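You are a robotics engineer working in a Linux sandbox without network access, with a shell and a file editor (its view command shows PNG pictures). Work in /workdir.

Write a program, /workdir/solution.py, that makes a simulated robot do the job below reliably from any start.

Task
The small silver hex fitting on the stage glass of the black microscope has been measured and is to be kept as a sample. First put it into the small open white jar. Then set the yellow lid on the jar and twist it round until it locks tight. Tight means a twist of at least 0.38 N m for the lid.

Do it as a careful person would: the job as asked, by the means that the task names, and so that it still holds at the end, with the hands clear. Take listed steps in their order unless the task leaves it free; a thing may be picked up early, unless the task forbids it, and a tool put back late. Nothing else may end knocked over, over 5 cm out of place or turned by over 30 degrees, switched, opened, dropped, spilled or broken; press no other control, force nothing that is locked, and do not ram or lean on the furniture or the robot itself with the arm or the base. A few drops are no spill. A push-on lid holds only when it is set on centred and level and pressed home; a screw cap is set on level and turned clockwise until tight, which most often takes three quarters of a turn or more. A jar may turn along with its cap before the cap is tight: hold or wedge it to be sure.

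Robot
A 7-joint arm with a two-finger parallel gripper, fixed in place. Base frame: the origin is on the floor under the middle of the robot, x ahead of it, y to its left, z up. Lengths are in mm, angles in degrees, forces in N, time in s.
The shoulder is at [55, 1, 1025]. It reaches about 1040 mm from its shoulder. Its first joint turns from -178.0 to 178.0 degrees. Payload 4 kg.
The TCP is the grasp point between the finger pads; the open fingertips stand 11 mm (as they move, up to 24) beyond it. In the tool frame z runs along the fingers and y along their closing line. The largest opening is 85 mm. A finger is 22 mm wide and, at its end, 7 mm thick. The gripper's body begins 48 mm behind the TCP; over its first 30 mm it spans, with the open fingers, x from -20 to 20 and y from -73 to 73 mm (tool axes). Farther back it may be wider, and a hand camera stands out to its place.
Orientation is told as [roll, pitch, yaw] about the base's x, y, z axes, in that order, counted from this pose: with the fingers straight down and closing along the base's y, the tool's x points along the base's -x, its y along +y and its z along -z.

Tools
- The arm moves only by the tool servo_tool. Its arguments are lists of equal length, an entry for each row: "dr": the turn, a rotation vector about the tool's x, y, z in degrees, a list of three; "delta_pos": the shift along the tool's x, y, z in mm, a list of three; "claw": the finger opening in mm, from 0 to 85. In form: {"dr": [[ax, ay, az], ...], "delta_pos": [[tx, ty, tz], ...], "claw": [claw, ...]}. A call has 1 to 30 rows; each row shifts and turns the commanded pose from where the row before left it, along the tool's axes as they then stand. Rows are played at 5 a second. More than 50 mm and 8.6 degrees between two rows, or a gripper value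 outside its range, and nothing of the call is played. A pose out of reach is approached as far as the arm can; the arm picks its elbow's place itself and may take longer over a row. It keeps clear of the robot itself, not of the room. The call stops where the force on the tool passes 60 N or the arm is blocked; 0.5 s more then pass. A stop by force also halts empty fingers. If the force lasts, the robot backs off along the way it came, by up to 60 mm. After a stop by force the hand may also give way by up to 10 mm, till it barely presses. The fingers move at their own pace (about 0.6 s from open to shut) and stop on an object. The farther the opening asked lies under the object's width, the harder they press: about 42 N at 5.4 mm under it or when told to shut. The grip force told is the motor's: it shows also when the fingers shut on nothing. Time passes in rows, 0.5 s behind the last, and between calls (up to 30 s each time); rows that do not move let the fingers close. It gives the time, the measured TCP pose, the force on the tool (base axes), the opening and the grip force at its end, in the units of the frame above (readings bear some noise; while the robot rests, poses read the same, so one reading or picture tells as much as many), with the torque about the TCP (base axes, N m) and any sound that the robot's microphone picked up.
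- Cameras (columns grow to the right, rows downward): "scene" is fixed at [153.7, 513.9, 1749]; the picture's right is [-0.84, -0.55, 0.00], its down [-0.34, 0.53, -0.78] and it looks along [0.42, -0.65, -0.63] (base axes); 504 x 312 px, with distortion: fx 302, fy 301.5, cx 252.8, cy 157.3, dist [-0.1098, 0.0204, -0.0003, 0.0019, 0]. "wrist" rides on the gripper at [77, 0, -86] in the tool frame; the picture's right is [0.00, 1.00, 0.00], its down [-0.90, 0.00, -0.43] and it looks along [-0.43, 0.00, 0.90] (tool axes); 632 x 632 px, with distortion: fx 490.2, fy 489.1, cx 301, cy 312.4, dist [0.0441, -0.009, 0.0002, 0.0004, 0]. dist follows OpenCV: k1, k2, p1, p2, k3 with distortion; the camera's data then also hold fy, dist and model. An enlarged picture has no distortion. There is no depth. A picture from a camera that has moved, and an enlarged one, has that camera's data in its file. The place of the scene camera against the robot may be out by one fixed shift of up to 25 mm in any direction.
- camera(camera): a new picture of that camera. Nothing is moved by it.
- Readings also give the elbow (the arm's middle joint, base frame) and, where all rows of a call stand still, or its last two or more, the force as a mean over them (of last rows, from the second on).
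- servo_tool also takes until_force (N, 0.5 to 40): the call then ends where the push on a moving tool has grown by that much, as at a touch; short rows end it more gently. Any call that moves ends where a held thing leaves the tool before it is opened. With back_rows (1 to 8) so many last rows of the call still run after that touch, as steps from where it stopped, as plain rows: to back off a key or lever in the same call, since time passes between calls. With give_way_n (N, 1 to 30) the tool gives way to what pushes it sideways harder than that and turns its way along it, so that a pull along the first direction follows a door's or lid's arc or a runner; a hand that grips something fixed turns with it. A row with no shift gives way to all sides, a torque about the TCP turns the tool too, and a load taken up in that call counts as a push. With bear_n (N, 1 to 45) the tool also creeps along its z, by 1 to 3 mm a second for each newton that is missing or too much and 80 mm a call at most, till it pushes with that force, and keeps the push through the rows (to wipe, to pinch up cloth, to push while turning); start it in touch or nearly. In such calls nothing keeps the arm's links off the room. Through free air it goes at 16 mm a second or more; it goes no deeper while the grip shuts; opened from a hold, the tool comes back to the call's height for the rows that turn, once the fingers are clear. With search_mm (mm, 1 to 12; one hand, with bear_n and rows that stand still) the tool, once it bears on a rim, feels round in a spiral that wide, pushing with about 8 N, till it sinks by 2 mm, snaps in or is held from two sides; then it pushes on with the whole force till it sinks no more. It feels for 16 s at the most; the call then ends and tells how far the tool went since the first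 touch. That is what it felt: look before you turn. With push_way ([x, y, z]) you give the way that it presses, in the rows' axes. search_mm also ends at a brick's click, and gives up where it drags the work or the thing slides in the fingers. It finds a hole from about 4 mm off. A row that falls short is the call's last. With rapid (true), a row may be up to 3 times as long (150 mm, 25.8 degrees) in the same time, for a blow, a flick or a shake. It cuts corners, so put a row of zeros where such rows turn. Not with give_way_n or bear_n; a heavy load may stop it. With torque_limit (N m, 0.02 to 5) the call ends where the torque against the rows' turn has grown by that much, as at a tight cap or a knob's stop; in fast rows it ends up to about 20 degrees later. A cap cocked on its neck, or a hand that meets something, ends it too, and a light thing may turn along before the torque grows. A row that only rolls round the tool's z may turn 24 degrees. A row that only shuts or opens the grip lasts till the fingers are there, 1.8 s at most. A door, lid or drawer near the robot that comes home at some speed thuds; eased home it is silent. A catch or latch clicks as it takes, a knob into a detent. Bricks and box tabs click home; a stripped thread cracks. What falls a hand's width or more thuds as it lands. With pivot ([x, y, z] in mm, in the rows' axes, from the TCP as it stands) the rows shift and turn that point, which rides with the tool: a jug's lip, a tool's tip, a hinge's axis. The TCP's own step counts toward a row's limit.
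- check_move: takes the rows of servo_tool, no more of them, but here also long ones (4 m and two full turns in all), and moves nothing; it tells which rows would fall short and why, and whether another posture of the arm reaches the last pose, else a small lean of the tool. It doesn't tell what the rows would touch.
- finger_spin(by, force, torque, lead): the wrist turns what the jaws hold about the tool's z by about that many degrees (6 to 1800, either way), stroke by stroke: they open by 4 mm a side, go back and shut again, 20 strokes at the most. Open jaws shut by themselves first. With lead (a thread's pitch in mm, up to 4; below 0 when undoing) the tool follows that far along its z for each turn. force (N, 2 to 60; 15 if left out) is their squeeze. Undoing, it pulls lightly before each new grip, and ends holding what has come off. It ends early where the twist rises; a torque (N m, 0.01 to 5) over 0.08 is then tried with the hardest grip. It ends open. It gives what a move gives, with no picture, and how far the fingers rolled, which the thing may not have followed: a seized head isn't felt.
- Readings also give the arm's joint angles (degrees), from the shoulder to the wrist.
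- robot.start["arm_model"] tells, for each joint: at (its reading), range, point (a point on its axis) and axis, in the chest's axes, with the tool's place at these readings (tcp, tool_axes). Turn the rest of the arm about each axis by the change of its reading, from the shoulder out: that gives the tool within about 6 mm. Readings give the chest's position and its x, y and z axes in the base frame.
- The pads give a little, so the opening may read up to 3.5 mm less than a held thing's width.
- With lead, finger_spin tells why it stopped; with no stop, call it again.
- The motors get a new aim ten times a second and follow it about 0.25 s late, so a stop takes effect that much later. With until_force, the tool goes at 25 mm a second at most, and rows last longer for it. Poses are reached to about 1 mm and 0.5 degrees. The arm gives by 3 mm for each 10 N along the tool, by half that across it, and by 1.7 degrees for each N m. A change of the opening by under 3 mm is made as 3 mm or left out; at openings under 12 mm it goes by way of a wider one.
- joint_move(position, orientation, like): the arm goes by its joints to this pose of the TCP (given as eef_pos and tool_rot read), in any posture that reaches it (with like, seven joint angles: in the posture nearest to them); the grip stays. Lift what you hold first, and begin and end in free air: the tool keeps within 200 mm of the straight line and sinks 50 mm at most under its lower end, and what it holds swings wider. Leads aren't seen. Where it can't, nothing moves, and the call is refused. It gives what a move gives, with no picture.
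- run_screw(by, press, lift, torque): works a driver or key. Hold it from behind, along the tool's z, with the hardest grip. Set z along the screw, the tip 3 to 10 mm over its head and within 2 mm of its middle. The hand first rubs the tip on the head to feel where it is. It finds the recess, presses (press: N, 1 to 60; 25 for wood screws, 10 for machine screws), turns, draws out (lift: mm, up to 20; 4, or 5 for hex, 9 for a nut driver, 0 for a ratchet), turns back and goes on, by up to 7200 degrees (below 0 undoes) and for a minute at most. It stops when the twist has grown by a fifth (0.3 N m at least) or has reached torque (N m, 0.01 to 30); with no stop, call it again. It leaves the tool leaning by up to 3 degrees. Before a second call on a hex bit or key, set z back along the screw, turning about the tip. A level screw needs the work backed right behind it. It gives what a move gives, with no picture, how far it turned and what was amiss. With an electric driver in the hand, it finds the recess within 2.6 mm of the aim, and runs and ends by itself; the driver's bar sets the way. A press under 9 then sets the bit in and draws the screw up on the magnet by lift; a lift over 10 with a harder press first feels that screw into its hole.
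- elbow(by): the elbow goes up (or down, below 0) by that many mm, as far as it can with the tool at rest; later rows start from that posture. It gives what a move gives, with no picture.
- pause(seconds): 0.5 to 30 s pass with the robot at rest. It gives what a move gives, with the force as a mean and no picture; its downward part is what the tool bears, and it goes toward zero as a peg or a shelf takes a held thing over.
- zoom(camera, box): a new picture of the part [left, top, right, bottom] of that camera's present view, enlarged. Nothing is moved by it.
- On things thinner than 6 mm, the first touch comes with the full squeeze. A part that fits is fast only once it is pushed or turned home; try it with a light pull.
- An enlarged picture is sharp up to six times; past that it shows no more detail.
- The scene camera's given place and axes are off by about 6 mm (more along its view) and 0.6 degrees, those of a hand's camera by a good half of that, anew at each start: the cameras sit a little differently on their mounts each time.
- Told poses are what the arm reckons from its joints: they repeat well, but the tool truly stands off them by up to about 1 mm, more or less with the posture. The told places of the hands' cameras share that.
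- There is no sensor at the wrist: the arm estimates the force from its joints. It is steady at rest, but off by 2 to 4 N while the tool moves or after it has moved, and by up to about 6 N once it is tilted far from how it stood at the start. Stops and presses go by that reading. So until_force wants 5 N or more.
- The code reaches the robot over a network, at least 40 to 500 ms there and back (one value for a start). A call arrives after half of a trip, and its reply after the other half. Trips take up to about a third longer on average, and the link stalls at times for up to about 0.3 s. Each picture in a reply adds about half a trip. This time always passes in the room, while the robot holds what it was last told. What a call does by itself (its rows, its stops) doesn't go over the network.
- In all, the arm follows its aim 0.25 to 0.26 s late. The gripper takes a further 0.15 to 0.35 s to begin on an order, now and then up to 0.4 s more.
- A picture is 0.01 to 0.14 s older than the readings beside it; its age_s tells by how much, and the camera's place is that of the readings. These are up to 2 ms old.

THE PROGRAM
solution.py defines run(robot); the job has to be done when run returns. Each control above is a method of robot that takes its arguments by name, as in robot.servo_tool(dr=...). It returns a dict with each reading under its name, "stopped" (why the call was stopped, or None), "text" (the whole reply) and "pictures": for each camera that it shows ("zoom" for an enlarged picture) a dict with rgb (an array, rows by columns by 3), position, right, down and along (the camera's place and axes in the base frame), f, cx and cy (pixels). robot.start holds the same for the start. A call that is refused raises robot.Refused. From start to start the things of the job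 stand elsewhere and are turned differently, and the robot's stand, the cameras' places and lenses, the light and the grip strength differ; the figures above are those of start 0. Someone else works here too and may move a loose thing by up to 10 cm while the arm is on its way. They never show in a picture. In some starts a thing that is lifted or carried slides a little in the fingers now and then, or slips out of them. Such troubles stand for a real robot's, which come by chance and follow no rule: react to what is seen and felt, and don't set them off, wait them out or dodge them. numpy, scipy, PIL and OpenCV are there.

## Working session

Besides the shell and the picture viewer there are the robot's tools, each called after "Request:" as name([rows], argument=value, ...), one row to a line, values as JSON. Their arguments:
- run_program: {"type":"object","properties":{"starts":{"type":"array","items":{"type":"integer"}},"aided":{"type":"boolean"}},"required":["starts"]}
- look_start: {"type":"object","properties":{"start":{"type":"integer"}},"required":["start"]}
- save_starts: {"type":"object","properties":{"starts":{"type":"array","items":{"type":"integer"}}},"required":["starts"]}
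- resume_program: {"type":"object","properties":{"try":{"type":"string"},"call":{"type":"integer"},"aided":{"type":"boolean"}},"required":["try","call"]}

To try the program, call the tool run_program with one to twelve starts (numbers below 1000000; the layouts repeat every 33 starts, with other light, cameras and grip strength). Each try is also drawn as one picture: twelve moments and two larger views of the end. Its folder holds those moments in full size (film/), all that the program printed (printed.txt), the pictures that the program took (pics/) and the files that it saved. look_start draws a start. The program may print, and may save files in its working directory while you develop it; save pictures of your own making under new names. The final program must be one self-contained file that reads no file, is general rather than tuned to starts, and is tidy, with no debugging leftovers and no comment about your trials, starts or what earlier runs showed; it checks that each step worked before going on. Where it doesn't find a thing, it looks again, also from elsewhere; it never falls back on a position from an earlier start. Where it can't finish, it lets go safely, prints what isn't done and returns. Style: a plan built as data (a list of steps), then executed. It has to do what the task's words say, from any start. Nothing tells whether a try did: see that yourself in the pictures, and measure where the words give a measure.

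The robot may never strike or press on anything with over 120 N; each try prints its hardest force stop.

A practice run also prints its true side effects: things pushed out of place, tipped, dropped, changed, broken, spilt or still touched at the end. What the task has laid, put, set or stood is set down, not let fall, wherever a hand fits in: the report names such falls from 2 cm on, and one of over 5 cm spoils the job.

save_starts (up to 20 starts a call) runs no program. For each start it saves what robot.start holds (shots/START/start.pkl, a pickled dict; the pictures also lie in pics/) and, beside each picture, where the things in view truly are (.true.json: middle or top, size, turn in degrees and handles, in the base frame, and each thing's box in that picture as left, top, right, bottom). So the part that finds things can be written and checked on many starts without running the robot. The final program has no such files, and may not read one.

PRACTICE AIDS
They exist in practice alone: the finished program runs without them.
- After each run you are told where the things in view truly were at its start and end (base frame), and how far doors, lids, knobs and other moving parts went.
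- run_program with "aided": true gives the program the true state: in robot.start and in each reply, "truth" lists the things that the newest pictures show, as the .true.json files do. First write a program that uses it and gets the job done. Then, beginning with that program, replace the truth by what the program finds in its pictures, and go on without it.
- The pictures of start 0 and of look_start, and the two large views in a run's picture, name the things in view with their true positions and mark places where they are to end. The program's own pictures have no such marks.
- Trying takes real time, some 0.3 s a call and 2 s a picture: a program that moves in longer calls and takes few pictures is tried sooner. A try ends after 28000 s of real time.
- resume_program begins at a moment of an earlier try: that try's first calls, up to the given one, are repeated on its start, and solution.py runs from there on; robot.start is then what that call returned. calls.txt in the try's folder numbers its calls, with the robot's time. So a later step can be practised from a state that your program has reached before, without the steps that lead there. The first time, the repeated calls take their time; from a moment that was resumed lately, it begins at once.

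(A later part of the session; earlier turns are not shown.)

```bash
cd /workdir; cat src/c_view.py
```

```text
class View:
    """A picture and its camera. For the wrist camera, mount is its error in the tool frame: shift and turn."""

    def __init__(self, picture, hand=None, gap=None, mount=np.zeros(6)):
        self.picture, self.hand, self.gap = picture, hand, gap
        self.focal = np.array([picture["f"], picture.get("fy", picture["f"])])
        self.middle = np.array([picture["cx"], picture["cy"]])
        self.lens = np.array(picture.get("dist", np.zeros(5)), float)
        self.remount(mount)
        rgb = picture["rgb"].astype(np.float32)
        self.light = np.log(rgb.mean(2) + 10)
        yellow = np.log((rgb[..., 1] + 10) / (rgb[..., 2] + 10))
        self.yellow = yellow - np.median(yellow)
        self.hidden = np.zeros(self.light.shape, np.float32)
        if hand is not None:
            for part in finger_parts(gap):
                outline = cv2.convexHull(self.project(hand.p + part @ hand.R.T).clip(-3000, 3000).astype(np.int32))
                cv2.fillConvexPoly(self.hidden, outline, np.nan)

    def remount(self, mount):
        self.position = np.array(self.picture["position"], float)
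        self.axes = np.column_stack([self.picture[name] for name in ("right", "down", "along")])
        if self.hand is not None:
            self.position = self.position + self.hand.R @ mount[:3]
            self.axes = turned(self.hand.R @ mount[3:]) @ self.axes

    def project(self, points):
        ray = (points - self.position) @ self.axes
        x, y = np.moveaxis(np.clip(ray[..., :2] / np.maximum(ray[..., 2:], 1e-3), -9, 9), -1, 0)
        k1, k2, p1, p2, _ = self.lens
        r2 = np.minimum(x * x + y * y, 1.6)
        gain = 1 + k1 * r2 + k2 * r2 * r2
        bent = np.stack([x * gain + 2 * p1 * x * y + p2 * (r2 + 2 * x * x),
                         y * gain + 2 * p2 * x * y + p1 * (r2 + 2 * y * y)], -1)
        return self.middle + self.focal * bent

    def on_level(self, pixels, z):
        """Where the rays of these pixels meet the level z."""
        flat = ((np.asarray(pixels, float) - self.middle) / self.focal).reshape(-1, 1, 2)
        flat = cv2.undistortPoints(flat, np.eye(3), self.lens)[:, 0]
        rays = np.column_stack([flat, np.ones(len(flat))]) @ self.axes.T
        return self.position + rays * (z - self.position[2]) / rays[:, 2:]

    def sample(self, image, points):
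        """The image's values at these points of the room; NaN where they are out of sight."""
        u, v = np.moveaxis(self.project(points), -1, 0)
        return map_coordinates(image + self.hidden, [v, u], order=1, cval=np.nan)


def average(values, least=0.5):
    """The mean along the last axis of what is in sight; NaN where too little of it is."""
    seen = np.isfinite(values)
    mean = np.where(seen, values, 0).sum(-1) / np.maximum(seen.sum(-1), 1)
    return np.where(seen.mean(-1) >= least, mean, np.nan)


def grid(centre, spans, steps):
    axes = [c + np.arange(-span, span + step / 2, step) for c, span, step in zip(centre, spans, steps)]
    return np.stack(np.meshgrid(*axes, indexing="ij"), -1)


def search(score, centre, spans, steps, refinements=0):
    """The best place on a grid, then on ever finer ones round it, and its score."""
    steps = np.array(steps, float)
    for _ in range(refinements + 1):
        places = grid(centre, spans, steps).reshape(-1, len(steps))
        scores = np.concatenate([score(places[k:k + 4000]) for k in range(0, len(places), 4000)])
        scores = np.nan_to_num(scores, nan=-9.0)
        centre, spans, steps = places[scores.argmax()], steps, steps / 3
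    return centre, float(scores.max())


def placed(shape, places):
    """Copies of a shape's points at places (x, y) or (x, y, yaw)."""
    yaw = np.radians(places[:, 2:3]) if places.shape[1] > 2 else np.zeros((len(places), 1))
    c, s, (x, y, z) = np.cos(yaw), np.sin(yaw), shape.T
    return np.stack([places[:, :1] + c * x - s * y, places[:, 1:2] + s * x + c * y, z + 0 * c], -1)


def square(half, z, count):
    along = np.linspace(-0.85, 0.85, count) * GLASS_HALF
    return np.array([p for a in along for side in (-half, half) for p in ((a, side, z), (side, a, z))])


def find_glass(view, shoulder):
    """The microscope's frame, from the light square of glass on the black stage; or None."""
    pane = at_level(grid((0, 0), (55, 55), (27.5, 27.5)), GLASS_Z)
    wings = at_level(grid((0, 0), (100, 195), (20, 15)), GLASS_Z)
    wings = wings[abs(wings[:, 1]) > 125]

    def light(shape, places):
        return view.sample(view.light, placed(shape, places))

    def contrast(places):
        glass, black = light(pane, places), light(square(97, GLASS_Z, 6), places)
        spread = sum(average(abs(part - average(part)[:, None])) for part in (glass, black))
        return average(glass, 0.7) - average(black, 0.7) - 1.5 * spread

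    def edges(width):
        inside, outside = square(GLASS_HALF - width, GLASS_Z, 12), square(GLASS_HALF + width, GLASS_Z, 12)
        return lambda places: average(np.clip(light(inside, places) - light(outside, places), -0.6, 0.6), 0.8)

    place, score = search(contrast, (*shoulder[:2], 0), (1000, 1000, 30), (20, 20, 30))
    place, _ = search(edges(8), place, (28, 28, 45), (4, 4, 3))
    place, sharpness = search(edges(2.5), place, (8, 8, 4), (1.6, 1.6, 1), 2)
    view.debug = (score, sharpness)
    if score < 0.25 or sharpness < 0.33:
        return None
    ahead = bearing(at(place, 0) - shoulder)
    ways = np.array([(*place[:2], ahead + wrap(place[2] + turn - ahead, 180)) for turn in (0, 90)])
    tone = np.nanmedian(light(square(97, GLASS_Z, 6), ways))
    unlike_stage = np.nan_to_num(average(np.minimum(abs(light(wings, ways) - tone), 0.7), 0.2), nan=0.3)
    view.debug += tuple(unlike_stage)
    way = ways[np.argmin(unlike_stage + 0.004 * abs(ways[:, 2] - ahead))]
    return Site(way[:2], way[2])


def find_jar(view, near, reach):
    """The middle of the open jar's rim, from the white rim, the dark mouth and the orange band; or None."""
    facing = bearing(view.position - near)
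    front = circle(1.0, 24)[np.cos(np.radians(np.arange(24) * 15 - facing)) > 0.2]

    def ring(image, radius, places, count=24):
        return view.sample(image, placed(circle(radius, count) + UP * RIM_Z, places))

    def looks(places):
        mouth = average(ring(view.light, 19.5, places)) - average(ring(view.light, 11, places, 8))
        band = average(view.sample(view.yellow, placed(front * 22.5 + UP * (RIM_Z - 14), places)))
        band = band - average(ring(view.yellow, 16, places, 8))
        return np.minimum(mouth, 2.5 * band)

    def rim(places):
        top = ring(view.light, 19.5, places, 60)
        return average(np.clip(2 * top - ring(view.light, 17.3, places, 60) - ring(view.light, 21.7, places, 60),
                               -0.8, 0.8), 0.3)

    place, score = search(looks, near[:2], (reach, reach), (2.5, 2.5))
    place, sharpness = search(rim, place, (5, 5), (0.8, 0.8), 2)
    view.debug = (score, sharpness)
    return at(place, RIM_Z) if score > 0.4 and sharpness > 0.25 else None


def lid_outline(view, middles, axis, width):
    """How sharply yellow ends at the outline of a lid with this axis, for each of these middles."""
    across = unit(np.cross(axis, view.axes[:, 0]))
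    out = circle(1.0, 48) @ np.array([across, np.cross(axis, across), axis])
    facing = out @ (view.position - middles.mean(0)) > LID_R
    edge = middles[:, None] + np.where(facing, -LID_H / 2, LID_H / 2)[:, None] * axis
    inside, outside = (view.sample(view.yellow, edge + out * (LID_R + d)) for d in (-width, width))
    return average(np.clip(inside - outside, -0.7, 0.7), 0.35)


def find_lid(view, near, reach, top):
    """The middle of the lid, lying level with its top at this height; or None."""
    def disc(places):
        inside = view.sample(view.yellow, placed(np.vstack([circle(17, 8), circle(7, 3)]) + UP * top, places))
        return average(np.minimum(inside, 0.8), 0.7)

    def outline(width):
        return lambda places: lid_outline(view, at_level(places, top - LID_H / 2), UP, width)

    place, yellow = search(disc, near[:2], (reach, reach), (5, 5))
    place, _ = search(outline(4), place, (20, 20), (2, 2))
    place, sharpness = search(outline(1.2), place, (4, 4), (0.8, 0.8), 2)
    view.debug = (yellow, sharpness)
    return at(place, top - LID_H / 2) if yellow > 0.5 and sharpness > 0.2 else None


def fitting_edges(axes, sight):
    """Points on the edges of a fitting with these axes that are seen from this direction, and the ways across
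    the edges; the points are counted from the middle of its foot."""
    sight = axes.T @ unit(sight)
    corners, side = circle(HEX_R, 6), unit(np.cross(UP, sight) + 1e-6) * STUB_R
    lines = [(corners[k - 1] + z * UP, corners[k] + z * UP) for k in range(6) for z in (0, HEX_H)]
    lines += [(corner, corner + HEX_H * UP) for corner in corners]
    lines += [(s * side + z * UP, s * side + (z + 9) * UP) for s in (-1, 1) for z in (HEX_H, HEX_H + 9)]
    points = [a + (b - a) * t for a, b in lines for t in (0.2, 0.4, 0.6, 0.8)]
    along = [b - a for a, b in lines for _ in range(4)]
    for radius, z, count in ((STUB_R - 0.3, FITTING_H, 24), (BORE_R, FITTING_H, 12), (STUB_R, HEX_H, 20),
                             (BORE_R, 0, 12)):
        points += list(circle(radius, count) + z * UP)
        along += list(np.cross(UP, circle(1, count)))
    points, across = np.array(points), np.cross(along, sight)
    ray = points[:, None] + np.arange(1, 36)[:, None] * sight
    flats = (ray @ (circle(1, 12)[1::2]).T).max(-1)
    radius, z = np.hypot(ray[..., 0], ray[..., 1]), ray[..., 2]
    solid = (z > 0.2) & ((flats < 12.7) & (z < HEX_H - 0.2) | (radius < STUB_R - 0.5) & (z < FITTING_H - 0.2))
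    seen = ~solid.any(1)
    across = across / np.maximum(np.linalg.norm(across, axis=1, keepdims=True), 1e-6)
    return points[seen] @ axes.T, across[seen] @ axes.T


def fitting_outline(view, feet, axes, width):
    """How sharp the picture is along the edges of a fitting with these axes, for each of these feet."""
    points, across = fitting_edges(axes, view.position - feet.mean(0))
    one, other = (view.sample(view.light, feet[:, None] + points + d * across) for d in (-width, width))
    return average(np.minimum(abs(one - other), 0.4), 0.4)


def fit_fitting(view, axes, foot, plane, reach, step, width, spins, refinements=0):
    """The best score and pose of a fitting, shifted from this foot in a plane and spun about its own axis."""
    fits = []
    for spin in spins:
        spun = axes @ turned(UP * spin)
        shift, score = search(lambda shifts: fitting_outline(view, foot + shifts @ plane, spun, width),
                              (0, 0), (reach, reach), (step, step), refinements)
        fits.append((score, Pose(foot + shift @ plane, spun)))
    return max(fits, key=lambda fit: fit[0])


def find_standing_fitting(view, near, reach):
    """The pose of the fitting's foot, standing on the level of near; or None."""
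    level = np.eye(3)[:2]
    _, pose = fit_fitting(view, np.eye(3), near, level, reach, 2.0, 1.6, (0, 30))
    score, pose = fit_fitting(view, np.eye(3), pose.p, level, 4, 0.8, 0.8, range(0, 60, 10), 1)
    view.debug = (score,)
    return pose if score > 0.15 else None


def find_held_fitting(view, expected):
    """The pose of the fitting between the fingers, where it may have slid or swung from the expected one."""
    hand, grip = view.hand, expected.p + expected.R[:, 2] * GRIP_ON_STUB
    plane, fits = hand.R[:, [0, 2]].T, []
    for swing in range(-30, 31, 5):
        axes = turned(hand.R[:, 1] * swing) @ expected.R
        for reach in (2, 10):
            score, pose = fit_fitting(view, axes, grip - axes[:, 2] * GRIP_ON_STUB, plane, reach, 1.0, 0.9, (0,))
            fits.append((score - 0.002 * abs(swing) - 0.003 * np.linalg.norm(pose.p - expected.p), pose))
    pose = max(fits, key=lambda fit: fit[0])[1]
    score, pose = fit_fitting(view, pose.R, pose.p, plane, 1.5, 0.5, 0.6, (-10, -5, 0, 5, 10))
    view.debug = (score,)
    return pose if score > 0.12 else None


def find_held_lid(view, expected):
    """The pose of the lid's middle between the fingers, where it may have slid or swung; or None."""
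    plane, fits = view.hand.R[:, [0, 2]].T, []
    for swing in range(-24, 25, 2):
        axes = turned(view.hand.R[:, 1] * swing) @ expected.R

        def outline(width):
            return lambda shifts: lid_outline(view, expected.p + shifts @ plane, axes[:, 2], width)

        shift, _ = search(outline(1.5), (0, 0), (12, 12), (1, 1))
        shift, score = search(outline(0.6), shift, (2, 2), (0.4, 0.4))
        fits.append((score - 0.01 * abs(swing) - 0.01 * np.linalg.norm(shift),
                     Pose(expected.p + shift @ plane, axes)))
    score, pose = max(fits, key=lambda fit: fit[0])
    view.debug = (score,)
    return pose if score > 0.2 else None


def jar_shows(view, rim):
    """Whether the jar's orange band shows where it would be with its rim there."""
    front = np.array([toward(bearing(view.position - rim) + a) for a in range(-40, 41, 5)])
    band = max(average(view.sample(view.yellow, rim + front * 22.5 - UP * drop), 0.2) for drop in range(10, 19))
    view.debug = (band,)
    return band > 0.3


def mount_error(views, centre):
    """The wrist camera's error on its mount, from how the counter's grain shifts between the views; or None."""
    spots = grid(centre[:2], (200, 200), (1, 1))
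    ground = at_level(spots, COUNTER_Z).reshape(*spots.shape[:2], 3)
    maps = [view.sample(view.light - cv2.GaussianBlur(view.light, (0, 0), 12), ground) for view in views]
    pairs = []
    for (i, first), (j, second) in itertools.combinations(enumerate(maps), 2):
        ours, theirs = [], []
        for r, c in itertools.product(range(32, 370, 24), repeat=2):
            patch, field = first[r - 16:r + 17, c - 16:c + 17], second[r - 30:r + 31, c - 30:c + 31]
            if np.isnan(patch).any() or np.isnan(field).any():
                continue
            match = cv2.matchTemplate(field, patch, cv2.TM_CCOEFF_NORMED)
            a, b = np.unravel_index(match.argmax(), match.shape)
            if match[a, b] > 0.7 and 0 < a < 28 and 0 < b < 28:
                shift = [(lo - hi) / (2 * (lo + hi - 2 * peak)) for lo, peak, hi in
                         (match[a - 1:a + 2, b], match[a, b - 1:b + 2])]
                ours.append(ground[r, c])
                theirs.append(ground[r, c] + (a - 14 + shift[0], b - 14 + shift[1], 0))
        if len(ours) >= 8:
            pairs.append((views[i], views[i].project(np.array(ours)), views[j], views[j].project(np.array(theirs))))

    def misfit(mount):
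        for view in views:
            view.remount(mount)
        gaps = [(a.on_level(u, COUNTER_Z) - b.on_level(v, COUNTER_Z))[:, :2].ravel() for a, u, b, v in pairs]
        return np.concatenate(gaps + [mount * (0.1, 0.1, 0.1, 1, 1, 1)])

    if len(pairs) < 3:
        return None
    fit = least_squares(misfit, np.zeros(6), loss="cauchy", f_scale=0.7, x_scale=(1, 1, 1, 0.2, 0.2, 0.2))
    views[0].debug = (len(pairs), len(fit.fun), np.median(abs(fit.fun)))
    return fit.x if np.median(abs(misfit(fit.x))) < 0.7 else None
```

```bash
cd /workdir; cat src/d_job.py; cat dev/harness.py dev/mk.sh dev/l.sh dev/res.py
```

```text
def hand_at(point, heading, tilt, beyond):
    """The pose that has this point between the fingers, so far beyond the TCP."""
    R = tool(heading, tilt)
    return Pose(point - beyond * R[:, 2], R)


def drawn_back(pose, back, up=0.0):
    return shifted(pose, UP * up - toward(heading_of(pose.R)) * back)


class Rover:
    """Gets the hand about the microscope, and looks."""

    def __init__(self, robot):
        self.robot, self.arm = robot, Arm(robot)
        self.kinematics = self.arm.kinematics
        self.site, self.mount = None, np.zeros(6)

    def look(self):
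        self.arm.rest()
        return View(self.robot.camera(camera="wrist")["pictures"]["wrist"], self.arm.pose, self.arm.gap, self.mount)

    def azimuth(self, point):
        return bearing(point - self.kinematics.shoulder)

    def merit(self, poses, opening, floor=-np.inf, jar=None):
        """Up to 1 where these poses are easy for the arm and leave room round the hand; below 0 where they fail."""
        ease = min(map(self.kinematics.ease, poses))
        return ease if ease < 0 else min(ease, (self.site.clearance(poses, opening, floor, jar) - 3) / 17)

    def best(self, plans, opening, floor=-np.inf, jar=None):
        """The best of these plans, each a cost and a list of poses."""
        rated = [(self.merit(poses, opening, floor, jar), cost, poses) for cost, poses in plans]
        rated = [(merit - cost, poses) for merit, cost, poses in rated if merit > 0]
        if not rated:
            raise Setback("there is no room for the hand")
        return max(rated, key=lambda plan: plan[0])[1]

    def vantage(self, target, distance, aside=0, tilt=20):
        """A pose that aims the camera at the target, from about this side and tilt."""
        plans = []
        for turn, lean in itertools.product(range(-60, 61, 15), range(-20, 31, 10)):
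            R = tool(self.azimuth(target) + aside + turn, tilt + lean)
            pose = Pose(target - R @ (CAMERA + distance * CAMERA_AIM), R)
            plans.append((0.004 * abs(turn) + 0.012 * abs(lean), [pose]))
        return self.best(plans, 85, CLUTTER_Z + 15)[0]

    def hub(self, azimuth, tilt=55):
        """A pose near the robot and high up, clear of the room wherever the microscope stands."""
        return Pose(at(self.kinematics.shoulder + toward(azimuth) * 370, 1300), tool(azimuth, tilt))

    def aloft(self, pose):
        """The pose lifted above the stage and drawn away from the lens."""
        out = at(pose.p - self.site.origin, 0)
        return Pose(at(self.site.origin + unit(out) * max(np.linalg.norm(out), 260), max(pose.p[2], 1220)), pose.R)

    def is_clear(self, poses):
        """Whether the hand has room on this way, or as much as at its ends."""
        opening = round(self.arm.gap)
        ends = self.site.clearance([poses[0], poses[-1]], opening, CLUTTER_Z)
        return self.site.clearance(poses, opening, CLUTTER_Z) > min(25, ends - 3)

    def can_swing(self, start, end):
        """Whether turning the joints evenly takes the hand on a clear and fairly straight way."""
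        path = self.kinematics.path(start, end)
        points = np.array([pose.p for pose in path])
        line = np.linspace(points[0], points[-1], 50)
        stray = np.linalg.norm(points[:, None] - line, axis=-1).min(1).max()
        return stray < 150 and points[:, 2].min() > line[:, 2].min() - 30 and self.is_clear(path)

    def go(self, goal):
        """Bring the empty hand to a pose in free air by the joints, round the microscope."""
        here = self.arm.pose
        up, over = self.aloft(here), self.aloft(goal)
        hubs = [self.hub(self.azimuth(pose.p)) for pose in (here, goal)]
        for route in ([goal], [over, goal], [up, goal], [up, over, goal], [up, hubs[1], goal],
                      [up, hubs[0], over, goal], [up, *hubs, over, goal]):
            postures = [self.arm.joints] + [self.kinematics.posture(pose) for pose in route]
            if all(map(self.kinematics.reaches, route)) and all(map(self.can_swing, postures, postures[1:])):
                for pose in route:
                    self.arm.swing(pose)
                return
        raise Setback("there is no clear way for the arm")

    def carry(self, goal):
        """Take what the hand holds to a pose in free air on straight lines, round the microscope."""
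        here = self.arm.pose
        top = max(here.p[2], goal.p[2])
        above = [Pose(at(pose.p, top), pose.R) for pose in (here, goal)]
        for route in ([goal], above + [goal], [self.aloft(here), self.aloft(goal), goal]):
            if self.is_clear(along([here] + route, 20, 8)) and self.arm.can_reach(route):
                return self.arm.move(*route)
        raise Setback("there is no clear way for the hand")

    def views(self, targets, distance, tilt):
        """Pictures of one target after the other, and then of each from other sides."""
        for aside, target in itertools.product((-25, 35, -80), targets):
            try:
                self.go(self.vantage(target, distance, aside, tilt))
            except Setback:
                continue
            yield self.look(), target

    def search_counter(self, name, find, guess):
        """Look for a thing where it was last seen, then all over the counter."""
        spots = [self.site.point(x, y, COUNTER_Z) for x, y in COUNTER_SPOTS]
        for view, spot in self.views(spots if guess is None else [guess] + spots, 260, 15):
            found = find(view, spot, 220)
            if found is not None:
                return found
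        raise Setback(f"the {name} is not to be seen")


def find_loose_lid(view, near, reach):
    return find_lid(view, near, reach, COUNTER_Z + LID_H)


def find_capped_jar(view, near, reach):
    lid = find_lid(view, near, reach, CAPPED_Z)
    return None if lid is None else at(lid, RIM_Z)


class Job(Rover):
    """The steps of the job, and what is known of the things."""

    def __init__(self, robot):
        super().__init__(robot)
        self.jar = self.jar_home = self.lid = None
        self.capped = False
        self.held = None

    def find_microscope(self):
        self.arm.move(Pose(at(self.arm.pose.p, max(self.arm.pose.p[2], 1200)), self.arm.pose.R))
        shoulder = self.kinematics.shoulder
        for azimuth in (-15, -55, 25, 65, -95, -35, 5, 45):
            self.arm.swing(self.hub(azimuth, 65))
            first = find_glass(self.look(), shoulder)
            if not first:
                continue
            dip = np.degrees(np.arctan2(1410 - GLASS_Z, apart(first.origin, shoulder) - 330))
            self.arm.swing(self.hub(self.azimuth(first.origin), np.clip(108 - dip, 50, 75)))
            second = find_glass(self.look(), shoulder)
            if second and apart(first.origin, second.origin) < 60:
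                self.site = second
                return
        raise Setback("the microscope is not to be seen")

    def survey_counter(self):
        """Calibrate the wrist camera on the counter's grain, and find the jar and the lid."""
        centre, views = self.site.point(*COUNTER_SPOTS[0], COUNTER_Z), []
        for distance, aside, tilt in ((390, 0, 50), (300, -60, 35), (260, 0, 0), (300, 60, 15), (300, -110, 10)):
            try:
                self.go(self.vantage(centre, distance, aside, tilt))
                views.append(self.look())
            except Setback:
                continue
        mount = mount_error(views, centre)
        if mount is None:
            raise Setback("the views of the counter do not agree")
        self.mount = mount

        def first_seen(find):
            return next((found for found in (find(view, centre, 280) for view in views[::-1]) if found is not None), None)

        self.lid, self.jar = first_seen(find_loose_lid), first_seen(find_jar)
        if self.lid is None:
            self.lid = self.search_counter("lid", find_loose_lid, None)
        if self.jar is None:
            self.jar = self.search_counter("jar", find_jar, None)

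    # Holding things

    def take(self, thing, narrowest, widest, name):
        """Shut the fingers on a thing with this pose; they push it to the middle between them."""
        self.arm.grip(0)
        if not narrowest < self.arm.gap < widest:
            raise Setback(f"the fingers did not shut on the {name}")
        across = self.arm.pose.R[:, 1]
        self.hold(shifted(thing, across * (across @ (self.arm.pose.p - thing.p))))

    def hold(self, thing):
        self.held = (self.arm.pose, thing)

    @property
    def thing(self):
        """The pose of what the hand holds."""
        return moved_with(self.arm.pose, *self.held)

    def release(self, opening):
        self.arm.unload()
        self.arm.grip(opening)
        self.held = None

    # The jar

    def spot_jar(self, view):
        """Update the jar's place from a view; tells whether it stands about where it was thought to."""
        find = find_capped_jar if self.capped else find_jar
        found = find(view, self.jar, 20)
        if found is None:
            found = find(view, self.jar, 130)
        if found is None:
            self.jar = self.search_counter("jar", find, self.jar)
            return False
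        shift, self.jar = apart(found, self.jar), found
        return shift < 12

    def side_holds(self, place, heading):
        """Plans to bring the jar to this place from above or take it there, by its top, about this heading."""
        for skew in range(15, 136, 10):
            pose = hand_at(at(place, SIDE_GRIP_Z), self.site.yaw - 90 + skew, SIDE_TILT, 14)
            cost = 0.004 * abs(wrap(heading_of(pose.R) - heading))
            yield cost, [drawn_back(pose, 60, 60), drawn_back(pose, 60), shifted(pose, UP * LIFT), pose]

    def take_jar(self):
        heading = self.site.yaw - 90 + SIDE_SKEW
        for _ in range(4):
            above, behind, _, grasp = self.best(self.side_holds(self.jar, heading), 66)
            self.arm.claw = 66
            if np.linalg.norm(self.arm.pose.p - behind.p) > 70:
                self.go(above)
                if not self.spot_jar(self.look()):
                    continue
            self.arm.move(behind, until_force=10)
            if self.spot_jar(self.look()):
                break
            self.arm.move(shifted(self.arm.pose, UP * 60))
        else:
            raise Setback("the jar does not stay in its place")
        if self.jar_home is None:
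            self.jar_home = self.jar
        self.arm.settle(hand_at(at(self.jar, SIDE_GRIP_Z), heading_of(grasp.R), SIDE_TILT, 14), until_force=10)
        self.take(Pose(at(self.jar, SIDE_GRIP_Z), np.eye(3)), 38, 50, "jar")

    def bring_jar(self, pose):
        """Carry the jar low over the counter until it hangs just above this pose's place."""
        self.arm.move(shifted(self.arm.pose, UP * LIFT), shifted(pose, UP * LIFT), shifted(pose, UP * 4), step=20)

    def set_jar_down(self):
        if not self.arm.feel(-UP * 14):
            raise Setback("the jar did not come to stand")
        self.jar = at(self.thing.p, RIM_Z)
        self.release(62)

    def move_jar(self, place):
        self.take_jar()
        self.bring_jar(self.best(self.side_holds(place, heading_of(self.arm.pose.R)), 66)[-1])
        self.set_jar_down()
        self.arm.move(drawn_back(self.arm.pose, 60), drawn_back(self.arm.pose, 60, 60))
        if not self.spot_jar(self.look()):
            raise Setback("the jar does not stand where it was set")

    def room_to_turn(self, place):
        """The merit of turning the hand round and round above a jar at this place."""
        poses = [Pose(at(place, z), tool(self.azimuth(place) + turn)) for turn in range(0, 360, 30) for z in (982, 1030)]
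        return min(self.merit(poses[:2], 62), (self.site.clearance(poses, 62) - 3) / 17)

    def make_room(self):
        """Stand the jar where the hand can turn above it, if it cannot where it stands."""
        if self.room_to_turn(self.jar) > 0.3:
            return
        places = [self.site.point(x, y, RIM_Z) for x in range(-215, -60, 25) for y in range(260, 420, 25)]

        def worth(place):
            way = np.linspace(self.jar, place, 12)
            free = min(apart(point, self.lid) for point in way)
            return min(self.room_to_turn(place), (free - 55) / 60) - 0.001 * apart(place, self.jar)

        self.move_jar(max(places, key=worth))

    # The fitting

    def find_fitting(self):
        glass = at(self.site.origin, GLASS_Z)
        self.arm.claw = 85
        for view, _ in self.views([glass], 280, 65):
            site = find_glass(view, self.kinematics.shoulder)
            if site and apart(site.origin, glass) < 30 and abs(wrap(site.yaw - self.site.yaw)) < 10:
                self.site = site
            for reach in (95, 200):
                fitting = find_standing_fitting(view, glass, reach)
                if fitting:
                    return fitting
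        raise Setback("the fitting is not to be seen")

    def drop_plans(self, start, tilt):
        """Plans to go from this pose to the jar's mouth with the fitting."""
        for turn in range(-60, 91, 15):
            mouth = hand_at(self.jar + UP * (GRIP_ON_STUB - SINK), heading_of(start.R) + turn, tilt, 15)
            sight = drawn_back(mouth, 90, 30)
            over = Pose(at(sight.p, start.p[2]), sight.R)
            cost = 0.002 * abs(turn) + 0.01 * max(0, COUNTER_EDGE + 20 - self.site.local(sight.p)[0])
            yield cost, along([start, over, sight], 70, 20) + [over, sight, mouth]

    def take_fitting(self):
        fitting = self.find_fitting()
        self.arm.claw = 45
        for _ in range(4):
            stub, plans = fitting.p + UP * GRIP_ON_STUB, []
            for aside, tilt in itertools.product(range(-90, 61, 10), range(50, 76, 5)):
                grasp = hand_at(stub, self.azimuth(stub) + aside, tilt, 15)
                poses = [drawn_back(grasp, 130, 30), drawn_back(grasp, 50, 5), shifted(grasp, UP * 12), grasp]
                plans.append((0.002 * abs(aside + 50) + 0.5 * (aside > 0) + 0.01 * abs(tilt - 62), poses))
            standby, behind, _, grasp = self.best(plans, 45)
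            self.go(standby)
            self.arm.move(behind)
            seen = find_standing_fitting(self.look(), fitting.p, 12)
            if seen:
                break
            self.arm.move(standby)
            fitting = self.find_fitting()
        else:
            raise Setback("the fitting does not stay in its place")
        self.arm.settle(shifted(grasp, seen.p - fitting.p), until_force=8)
        self.take(seen, 17, 24, "fitting")
        self.hold(find_standing_fitting(self.look(), seen.p, 4) or seen)
        self.arm.move(shifted(self.arm.pose, UP * 12))
        self.see_fitting(self.look())

    def see_fitting(self, view):
        fitting = find_held_fitting(view, self.thing) if self.arm.gap > 15 else None
        if fitting is None:
            raise Setback("the fitting is not between the fingers")
        self.hold(fitting)
< truncated lines 327-360 >
...     """Plans to come down on a place with the fingers straight down, having seen it from just beside."""
        for turn in range(-150, 151, 15):
            pose = Pose(at(place, z), tool(self.azimuth(place) + turn))
            cost = 0.002 * abs(wrap(heading_of(pose.R) - heading))
            yield cost, [Pose(at(drawn_back(pose, 45).p, 1030), pose.R), pose]

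    def take_lid(self):
        self.arm.claw = 62
        for _ in range(4):
            plans = self.upright_plans(self.lid, LID_GRIP_Z, self.azimuth(self.lid))
            sight, grasp = self.best(plans, 62, jar=self.jar)
            self.go(sight)
            seen = find_loose_lid(self.look(), self.lid, 130)
            if seen is not None and apart(seen, self.lid) < 12:
                break
            self.lid = self.search_counter("lid", find_loose_lid, self.lid) if seen is None else seen
        else:
            raise Setback("the lid does not stay in its place")
        self.lid = seen
        self.arm.move(Pose(at(seen, 975), grasp.R))
        self.arm.settle(Pose(at(seen, LID_GRIP_Z), grasp.R), until_force=8)
        self.take(Pose(seen, np.eye(3)), 43, 50, "lid")
        self.arm.move(Pose(at(seen, 1030), grasp.R))

    def see_lid(self, view):
        lid = find_held_lid(view, self.thing) if self.arm.gap > 40 else None
        if lid is None:
            raise Setback("the lid is not between the fingers")
        self.hold(lid)

    def set_lid_on(self):
        self.take_lid()
        for _ in range(4):
            self.carry(self.best(self.upright_plans(self.jar, 985, heading_of(self.arm.pose.R)), 48)[0])
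            view = self.look()
            self.see_lid(view)
            if not self.spot_jar(view):
                continue
            self.arm.move(standing(self.arm.pose, self.thing, self.jar + UP * (LID_H / 2 + 12)))
            self.see_lid(self.look())
            self.arm.settle(standing(self.arm.pose, self.thing, self.jar + UP * (LID_H / 2 + 3)))
            touched = self.arm.feel(-UP * 20)
            if touched and self.thing.p[2] > RIM_Z + 2:
                self.arm.play([self.arm.pose] * 3, bear_n=10, search_mm=3)
            if touched and self.thing.p[2] < RIM_Z + 2:
                self.capped = True
                return
            self.arm.move(shifted(self.arm.pose, UP * 30))
        raise Setback("the lid does not go over the jar's neck")

    def roll(self, degrees, **options):
        """Turn the tool clockwise about its own axis."""
        start, rows = self.arm.pose, int(abs(degrees) / 15) + 1
        return self.arm.play([Pose(start.p, start.R @ turned(UP * degrees * k / rows)) for k in range(1, rows + 1)],
                             **options)

    def run_lid_down(self):
        total = 0
        while True:
            stroke = min(self.arm.joints[6] + 160, THREAD - total)
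            self.roll(stroke, bear_n=THREAD_PUSH)
            total += stroke
            self.jar = at(self.arm.pose.p, RIM_Z)
            self.release(62)
            if total >= THREAD:
                break
            self.roll(-min(160 - self.arm.joints[6], THREAD - total + 5))
            self.arm.settle(Pose(at(self.jar, CAP_GRIP_Z), tool(heading_of(self.arm.pose.R))))
            self.take(Pose(self.jar, np.eye(3)), 43, 50, "lid")
        self.arm.move(shifted(self.arm.pose, UP * 70))

    def edge_axes(self):
        """At the place on the lid's edge where the fingers bear: the level ways outward and clockwise."""
        heading = self.site.yaw + 90 - EDGE_SIDE
        return toward(heading), toward(heading - 90)

    def edge_plans(self, jar):
        """Plans to lay the side of the shut fingers on the lid's edge, halfway between its top and its wall."""
        out, ahead = self.edge_axes()
        normal, slope = unit(out + UP), unit(out - UP)
        for slant in range(5, 41, 5):
            z = turned(normal * slant * np.sign(np.cross(ahead, slope) @ normal)) @ ahead
            R = np.column_stack([normal, np.cross(z, normal), z])
            touch = Pose(at(jar, CAPPED_Z) + out * LID_R - R @ (-11, 0, 13) - ahead * 4, R)
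            yield 0.01 * abs(slant - 15), [shifted(touch, normal * 60), shifted(touch, ahead * 12), touch]

    def wedge_plans(self):
        """Plans to stand the jar against the side of the microscope's base: beside it and touching it."""
        for x, skew in itertools.product(range(-100, 1, 10), (SIDE_SKEW - 10, SIDE_SKEW)):
            places = [self.site.point(x, BASE_SIDE + JAR_R + off, SIDE_GRIP_Z) for off in (20, 0)]
            poses = [hand_at(place, self.site.yaw - 90 + skew, SIDE_TILT, 14) for place in places]
            edge = max(self.merit(edge_poses, 0) for _, edge_poses in self.edge_plans(places[1]))
            yield 0.003 * abs(x + 80) + 0.005 * abs(skew - SIDE_SKEW) - edge, poses

    def wedge_jar(self):
        self.take_jar()
        self.bring_jar(self.best(self.wedge_plans(), 0)[0])
        if not self.arm.feel(-self.site.axes[:, 1] * 34):
            raise Setback("the jar does not meet the base")
        self.set_jar_down()
        self.arm.move(drawn_back(self.arm.pose, 60), drawn_back(self.arm.pose, 60, 40))
        self.spot_jar(self.look())

    def twist(self):
        """Press the jar by its lid's edge into the corner between the counter and the base, and push that edge
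        round; tells the twist that it took."""
        arm, (out, ahead) = self.arm, self.edge_axes()
        off, _, touch = self.best(self.edge_plans(self.jar), 0)
        arm.claw = 0
        self.go(off)
        arm.settle(shifted(touch, touch.R[:, 0] * 8), until_force=8)
        arm.rest()
        tare, pushes = arm.force, []
        if not arm.feel(-touch.R[:, 0] * 16):
            raise Setback("the fingers did not meet the lid's edge")
        start = arm.pose.p
        for share in (0.3, 0.55, 0.8) + (1,) * 12:
            force = arm.force - tare
            pushes.append(-force @ ahead)
            load = share * np.sqrt((EDGE_FORCE ** 2 - min(pushes[-1] + 3, 30) ** 2) / 2)
            step = (out * (force @ out - load) + UP * (force[2] - load)) * 0.4 + ahead * 3
            if (arm.pose.p - start) @ ahead > 14 or arm.play(between(arm.pose, shifted(arm.pose, step), 3, 7)):
                break
            self.probe(force @ out, force[2], pushes[-1], (arm.pose.p - start) @ ahead)
        arm.unload()
        arm.move(shifted(arm.pose, touch.R[:, 0] * 10))
        arm.rest()
        self.probe(*((arm.force - tare) @ np.column_stack([out, UP, -ahead])), 0)
        arm.move(shifted(arm.pose, touch.R[:, 0] * 50))
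        return max(pushes) * LID_R / 1000

    def probe(self, *values):
        pass

    def tighten_lid(self):
        for _ in range(2):
            print("twist", self.twist())
            self.arm.claw = 66
            self.go(self.best(self.side_holds(self.jar, self.site.yaw - 90 + SIDE_SKEW), 66)[0])
            self.spot_jar(self.look())

    def put_jar_back(self):
        x, y, _ = self.site.local(self.jar_home)
        self.move_jar(self.site.point(max(x, COUNTER_EDGE + 42), max(y, BASE_SIDE + JAR_R + 14), RIM_Z))

    def let_go(self):
        """Set down what the hand holds, open it and lift it clear."""
        self.arm.unload()
        if self.held and self.arm.gap > 15:
            self.arm.feel(-UP * 300)
        self.release(min(85, self.arm.gap + 16))
        self.arm.play(between(self.arm.pose, drawn_back(self.arm.pose, 30, 30), 10, 7), until_force=15)


Step = namedtuple("Step", "name action")

PLAN = [
    Step("find the microscope", Job.find_microscope),
    Step("find the jar and the lid", Job.survey_counter),
    Step("make room round the jar", Job.make_room),
    Step("put the fitting into the jar", Job.bottle_fitting),
    Step("set the lid on the jar", Job.set_lid_on),
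    Step("run the lid down its thread", Job.run_lid_down),
    Step("wedge the jar", Job.wedge_jar),
    Step("twist the lid tight", Job.tighten_lid),
    Step("put the jar back", Job.put_jar_back),
]


def run(robot):
    job = Job(robot)
    for done, step in enumerate(PLAN):
        for _ in range(ATTEMPTS):
            try:
                step.action(job)
                break
            except (Setback, robot.Refused) as setback:
                print(f"{step.name}: {setback}")
                job.let_go()
        else:
            print("Not done: " + "; ".join(left.name for left in PLAN[done:]))
            return
    print("The fitting is in the jar and the lid is tight.")


import pickle, sys, time, traceback
_run = run
ATTEMPTS = 1
def run(robot):
    sys.stdout = open('log.txt', 'w', buffering=1)
    np.set_printoptions(precision=1, suppress=True, linewidth=220)
    pics, T, G = [], {}, globals()
    short = {'hex fitting': 'fit', 'yellow-lidded specimen jar': 'jar', 'lid': 'lid'}
    def who(n=3):
        return '<'.join(f.name for f in traceback.extract_stack()[::-1] if f.name not in ('who', 'call', 'look', 'play', '<genexpr>', 'wrapped', 'run', '<module>', '_run_code', '_run_module_as_main'))[:70]
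    def note(r):
        for t in r.get('truth') or []: T[t['name']] = t
    def truth(r):
        out = []
        d = {short[t['name']]: t for t in r.get('truth') or [] if t['name'] in short}
        for n, t in d.items(): out.append(f"{n}{[int(v) for v in t['centre']]}y{t.get('yaw'):.0f}t{t.get('tilt')}")
        if 'jar' in d and 'lid' in d and d['lid']['centre'][2] > 950: out.append(f"REL {wrap(d['lid']['yaw'] - d['jar']['yaw']):.0f}")
        return ' '.join(out)
    note(robot.start); print('start', truth(robot.start))
    class Spy:
        start, Refused, n = robot.start, robot.Refused, 0
        def __getattr__(s, name):
            def call(**kw):
                Spy.n += 1
                try: r = getattr(robot, name)(**kw)
                except robot.Refused as e:
                    print(Spy.n, name, 'REFUSED', str(e)[:150], who()); raise
                if name == 'check_move':
                    if 'would fall short' in r: print(Spy.n, 'check_move SHORT', r['text'][:200].replace('\n', ' '), who())
                elif name == 'camera':
                    note(r); print(Spy.n, f'PIC {len(pics)}', who(), '|', truth(r))
                    pics.append(dict(tag=who(), pic=r['pictures'][kw['camera']], pose=tuple(job[0].arm.pose), truth=r.get('truth'), gap=job[0].arm.gap, mount=job[0].mount if job else None, finds=[]))
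                else:
                    R = Rotation.from_euler('xyz', r['tool_rot'], degrees=True).as_matrix() @ TOOL_AT_ZERO
                    extra = [l for l in r['text'].split('\n') if l.split(':')[0] not in ('t', 'eef_pos', 'tool_rot', 'wrist_force', 'mean force', 'ft_torque', 'finger_gap', 'finger_force', 'joint angles', 'elbow', 'chest position', 'chest axes', "joints allow a turn about the tool's z of")]
                    print(Spy.n, f"t{r['t']:.0f}", name[:5], '<'.join(who().split('<')[:3]), np.array(r['eef_pos']), f"h{heading_of(R):.1f} t{np.degrees(np.arccos(np.clip(-R[2,2],-1,1))):.1f} r{np.degrees(R[2,1]):.1f}", 'F', np.array(r['wrist_force']), 'Tz', r['ft_torque'][2], 'g', r['finger_gap'], r['finger_force'], 'q', np.round(r['joint angles']).astype(int), ' '.join(extra)[:130])
                return r
            return call
    def spy(name):
        f = G[name]
        def wrapped(view, *a):
            t = time.process_time(); r = f(view, *a); v = view[0] if isinstance(view, list) else view
            s = r if not isinstance(r, (Pose, Site)) else (r.origin, round(r.yaw, 1)) if isinstance(r, Site) else (r.p, 'axis', np.degrees(r.R[:2, 2]))
            print('   ', name, s, [round(float(x), 2) for x in getattr(v, 'debug', ())], f'{time.process_time() - t:.1f}s')
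            if pics: pics[-1]['finds'].append((name, tuple(r) if isinstance(r, Pose) else (r.origin, r.yaw) if isinstance(r, Site) else r, [tuple(x) if isinstance(x, Pose) else x for x in a]))
            return r
        G[name] = wrapped
    for name in [n for n in G if n.startswith('find_') and n not in ('find_loose_lid', 'find_capped_jar')] + ['mount_error', 'jar_shows']: spy(name)
    job = []; init = Job.__init__
    def keep(self, r): init(self, r); job.append(self)
    Job.__init__ = keep
    def probe(self, *v):
        if 'truth' in robot.start:
            Spy.n += 1; print('# probe', np.array(v), truth(robot.camera(camera='wrist')))
        else: print('# probe', np.array(v))
    Job.probe = probe
    def plain(v):
        if isinstance(v, Pose): return ('Pose', v.p, v.R)
        if isinstance(v, Site): return ('Site', v.origin, v.yaw)
        if isinstance(v, tuple): return ('tuple',) + tuple(map(plain, v))
        return v
    def fancy(v):
        if isinstance(v, tuple): return Pose(*v[1:]) if v[0] == 'Pose' else Site(*v[1:]) if v[0] == 'Site' else tuple(map(fancy, v[1:]))
        return v
    states = {}
    def marked(step):
        def action(j):
            print('STEP', step.name, 'call', Spy.n)
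            states[Spy.n] = dict(step=step.name, job={k: plain(v) for k, v in j.__dict__.items() if k not in ('robot', 'arm', 'kinematics')}, claw=j.arm.claw,
                start={**{k: Spy.start[k] for k in ('arm_model', 'chest position')}, **{k: v for k, v in j.arm.reading.items() if k not in ('pictures', 'truth')}})
            pickle.dump(states, open('states.pkl', 'wb'))
            step.action(j)
        return step._replace(action=action)
    PLAN[:] = map(marked, PLAN)
    if 'STATE' in G:
        import base64
        st = pickle.loads(base64.b64decode(STATE)); Spy.start = st['start']; Spy.n = st['n']
        del PLAN[:[p.name for p in PLAN].index(st['step'])]
        def keep(self, r):
            init(self, r); job.append(self); self.arm.claw = st['claw']
            for k, v in st['job'].items(): setattr(self, k, fancy(v))
        Job.__init__ = keep
    try: _run(Spy())
    except Exception: traceback.print_exc(file=sys.stdout)
    finally: pickle.dump((pics, T), open('pics.pkl', 'wb'))
cd /workdir; cat src/*.py "$@" > solution.py; python -m pyflakes solution.py 2>/dev/null; python -c "import ast;ast.parse(open('solution.py').read())"
# l.sh run [pattern]: compact log
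f=$(ls -d /workdir/runs/*$1 | tail -1)/log.txt
grep -v " rest<" $f | sed -E 's/ q \[[^]]*\]//; s/stops so far: [0-9]+, the hardest at [0-9]+ N//; s/stopped in row [0-9]+: the force on the tool changed.*/TOUCH/; s/array//g; s/np.float64//; s/ +/ /g; s/\[ /[/g; s/(servo|joint) //; s/ \| / /' | grep -E "${2:-.}" | cut -c1-${3:-175}
# res.py run call : build solution.py that resumes at the plan step that began after that call
import sys,pickle,glob,base64,subprocess
r=glob.glob(f'/workdir/runs/*{sys.argv[1]}')[-1]; S=pickle.load(open(r+'/states.pkl','rb'))
if len(sys.argv)<3: print({k:v['step'] for k,v in S.items()}); sys.exit()
st=S[int(sys.argv[2])]; st['n']=int(sys.argv[2])
open('/workdir/dev/state.py','w').write(f"\nSTATE = {base64.b64encode(pickle.dumps(st))!r}\n")
subprocess.run(['sh','/workdir/dev/mk.sh','dev/harness.py','dev/state.py']+sys.argv[3:])
```

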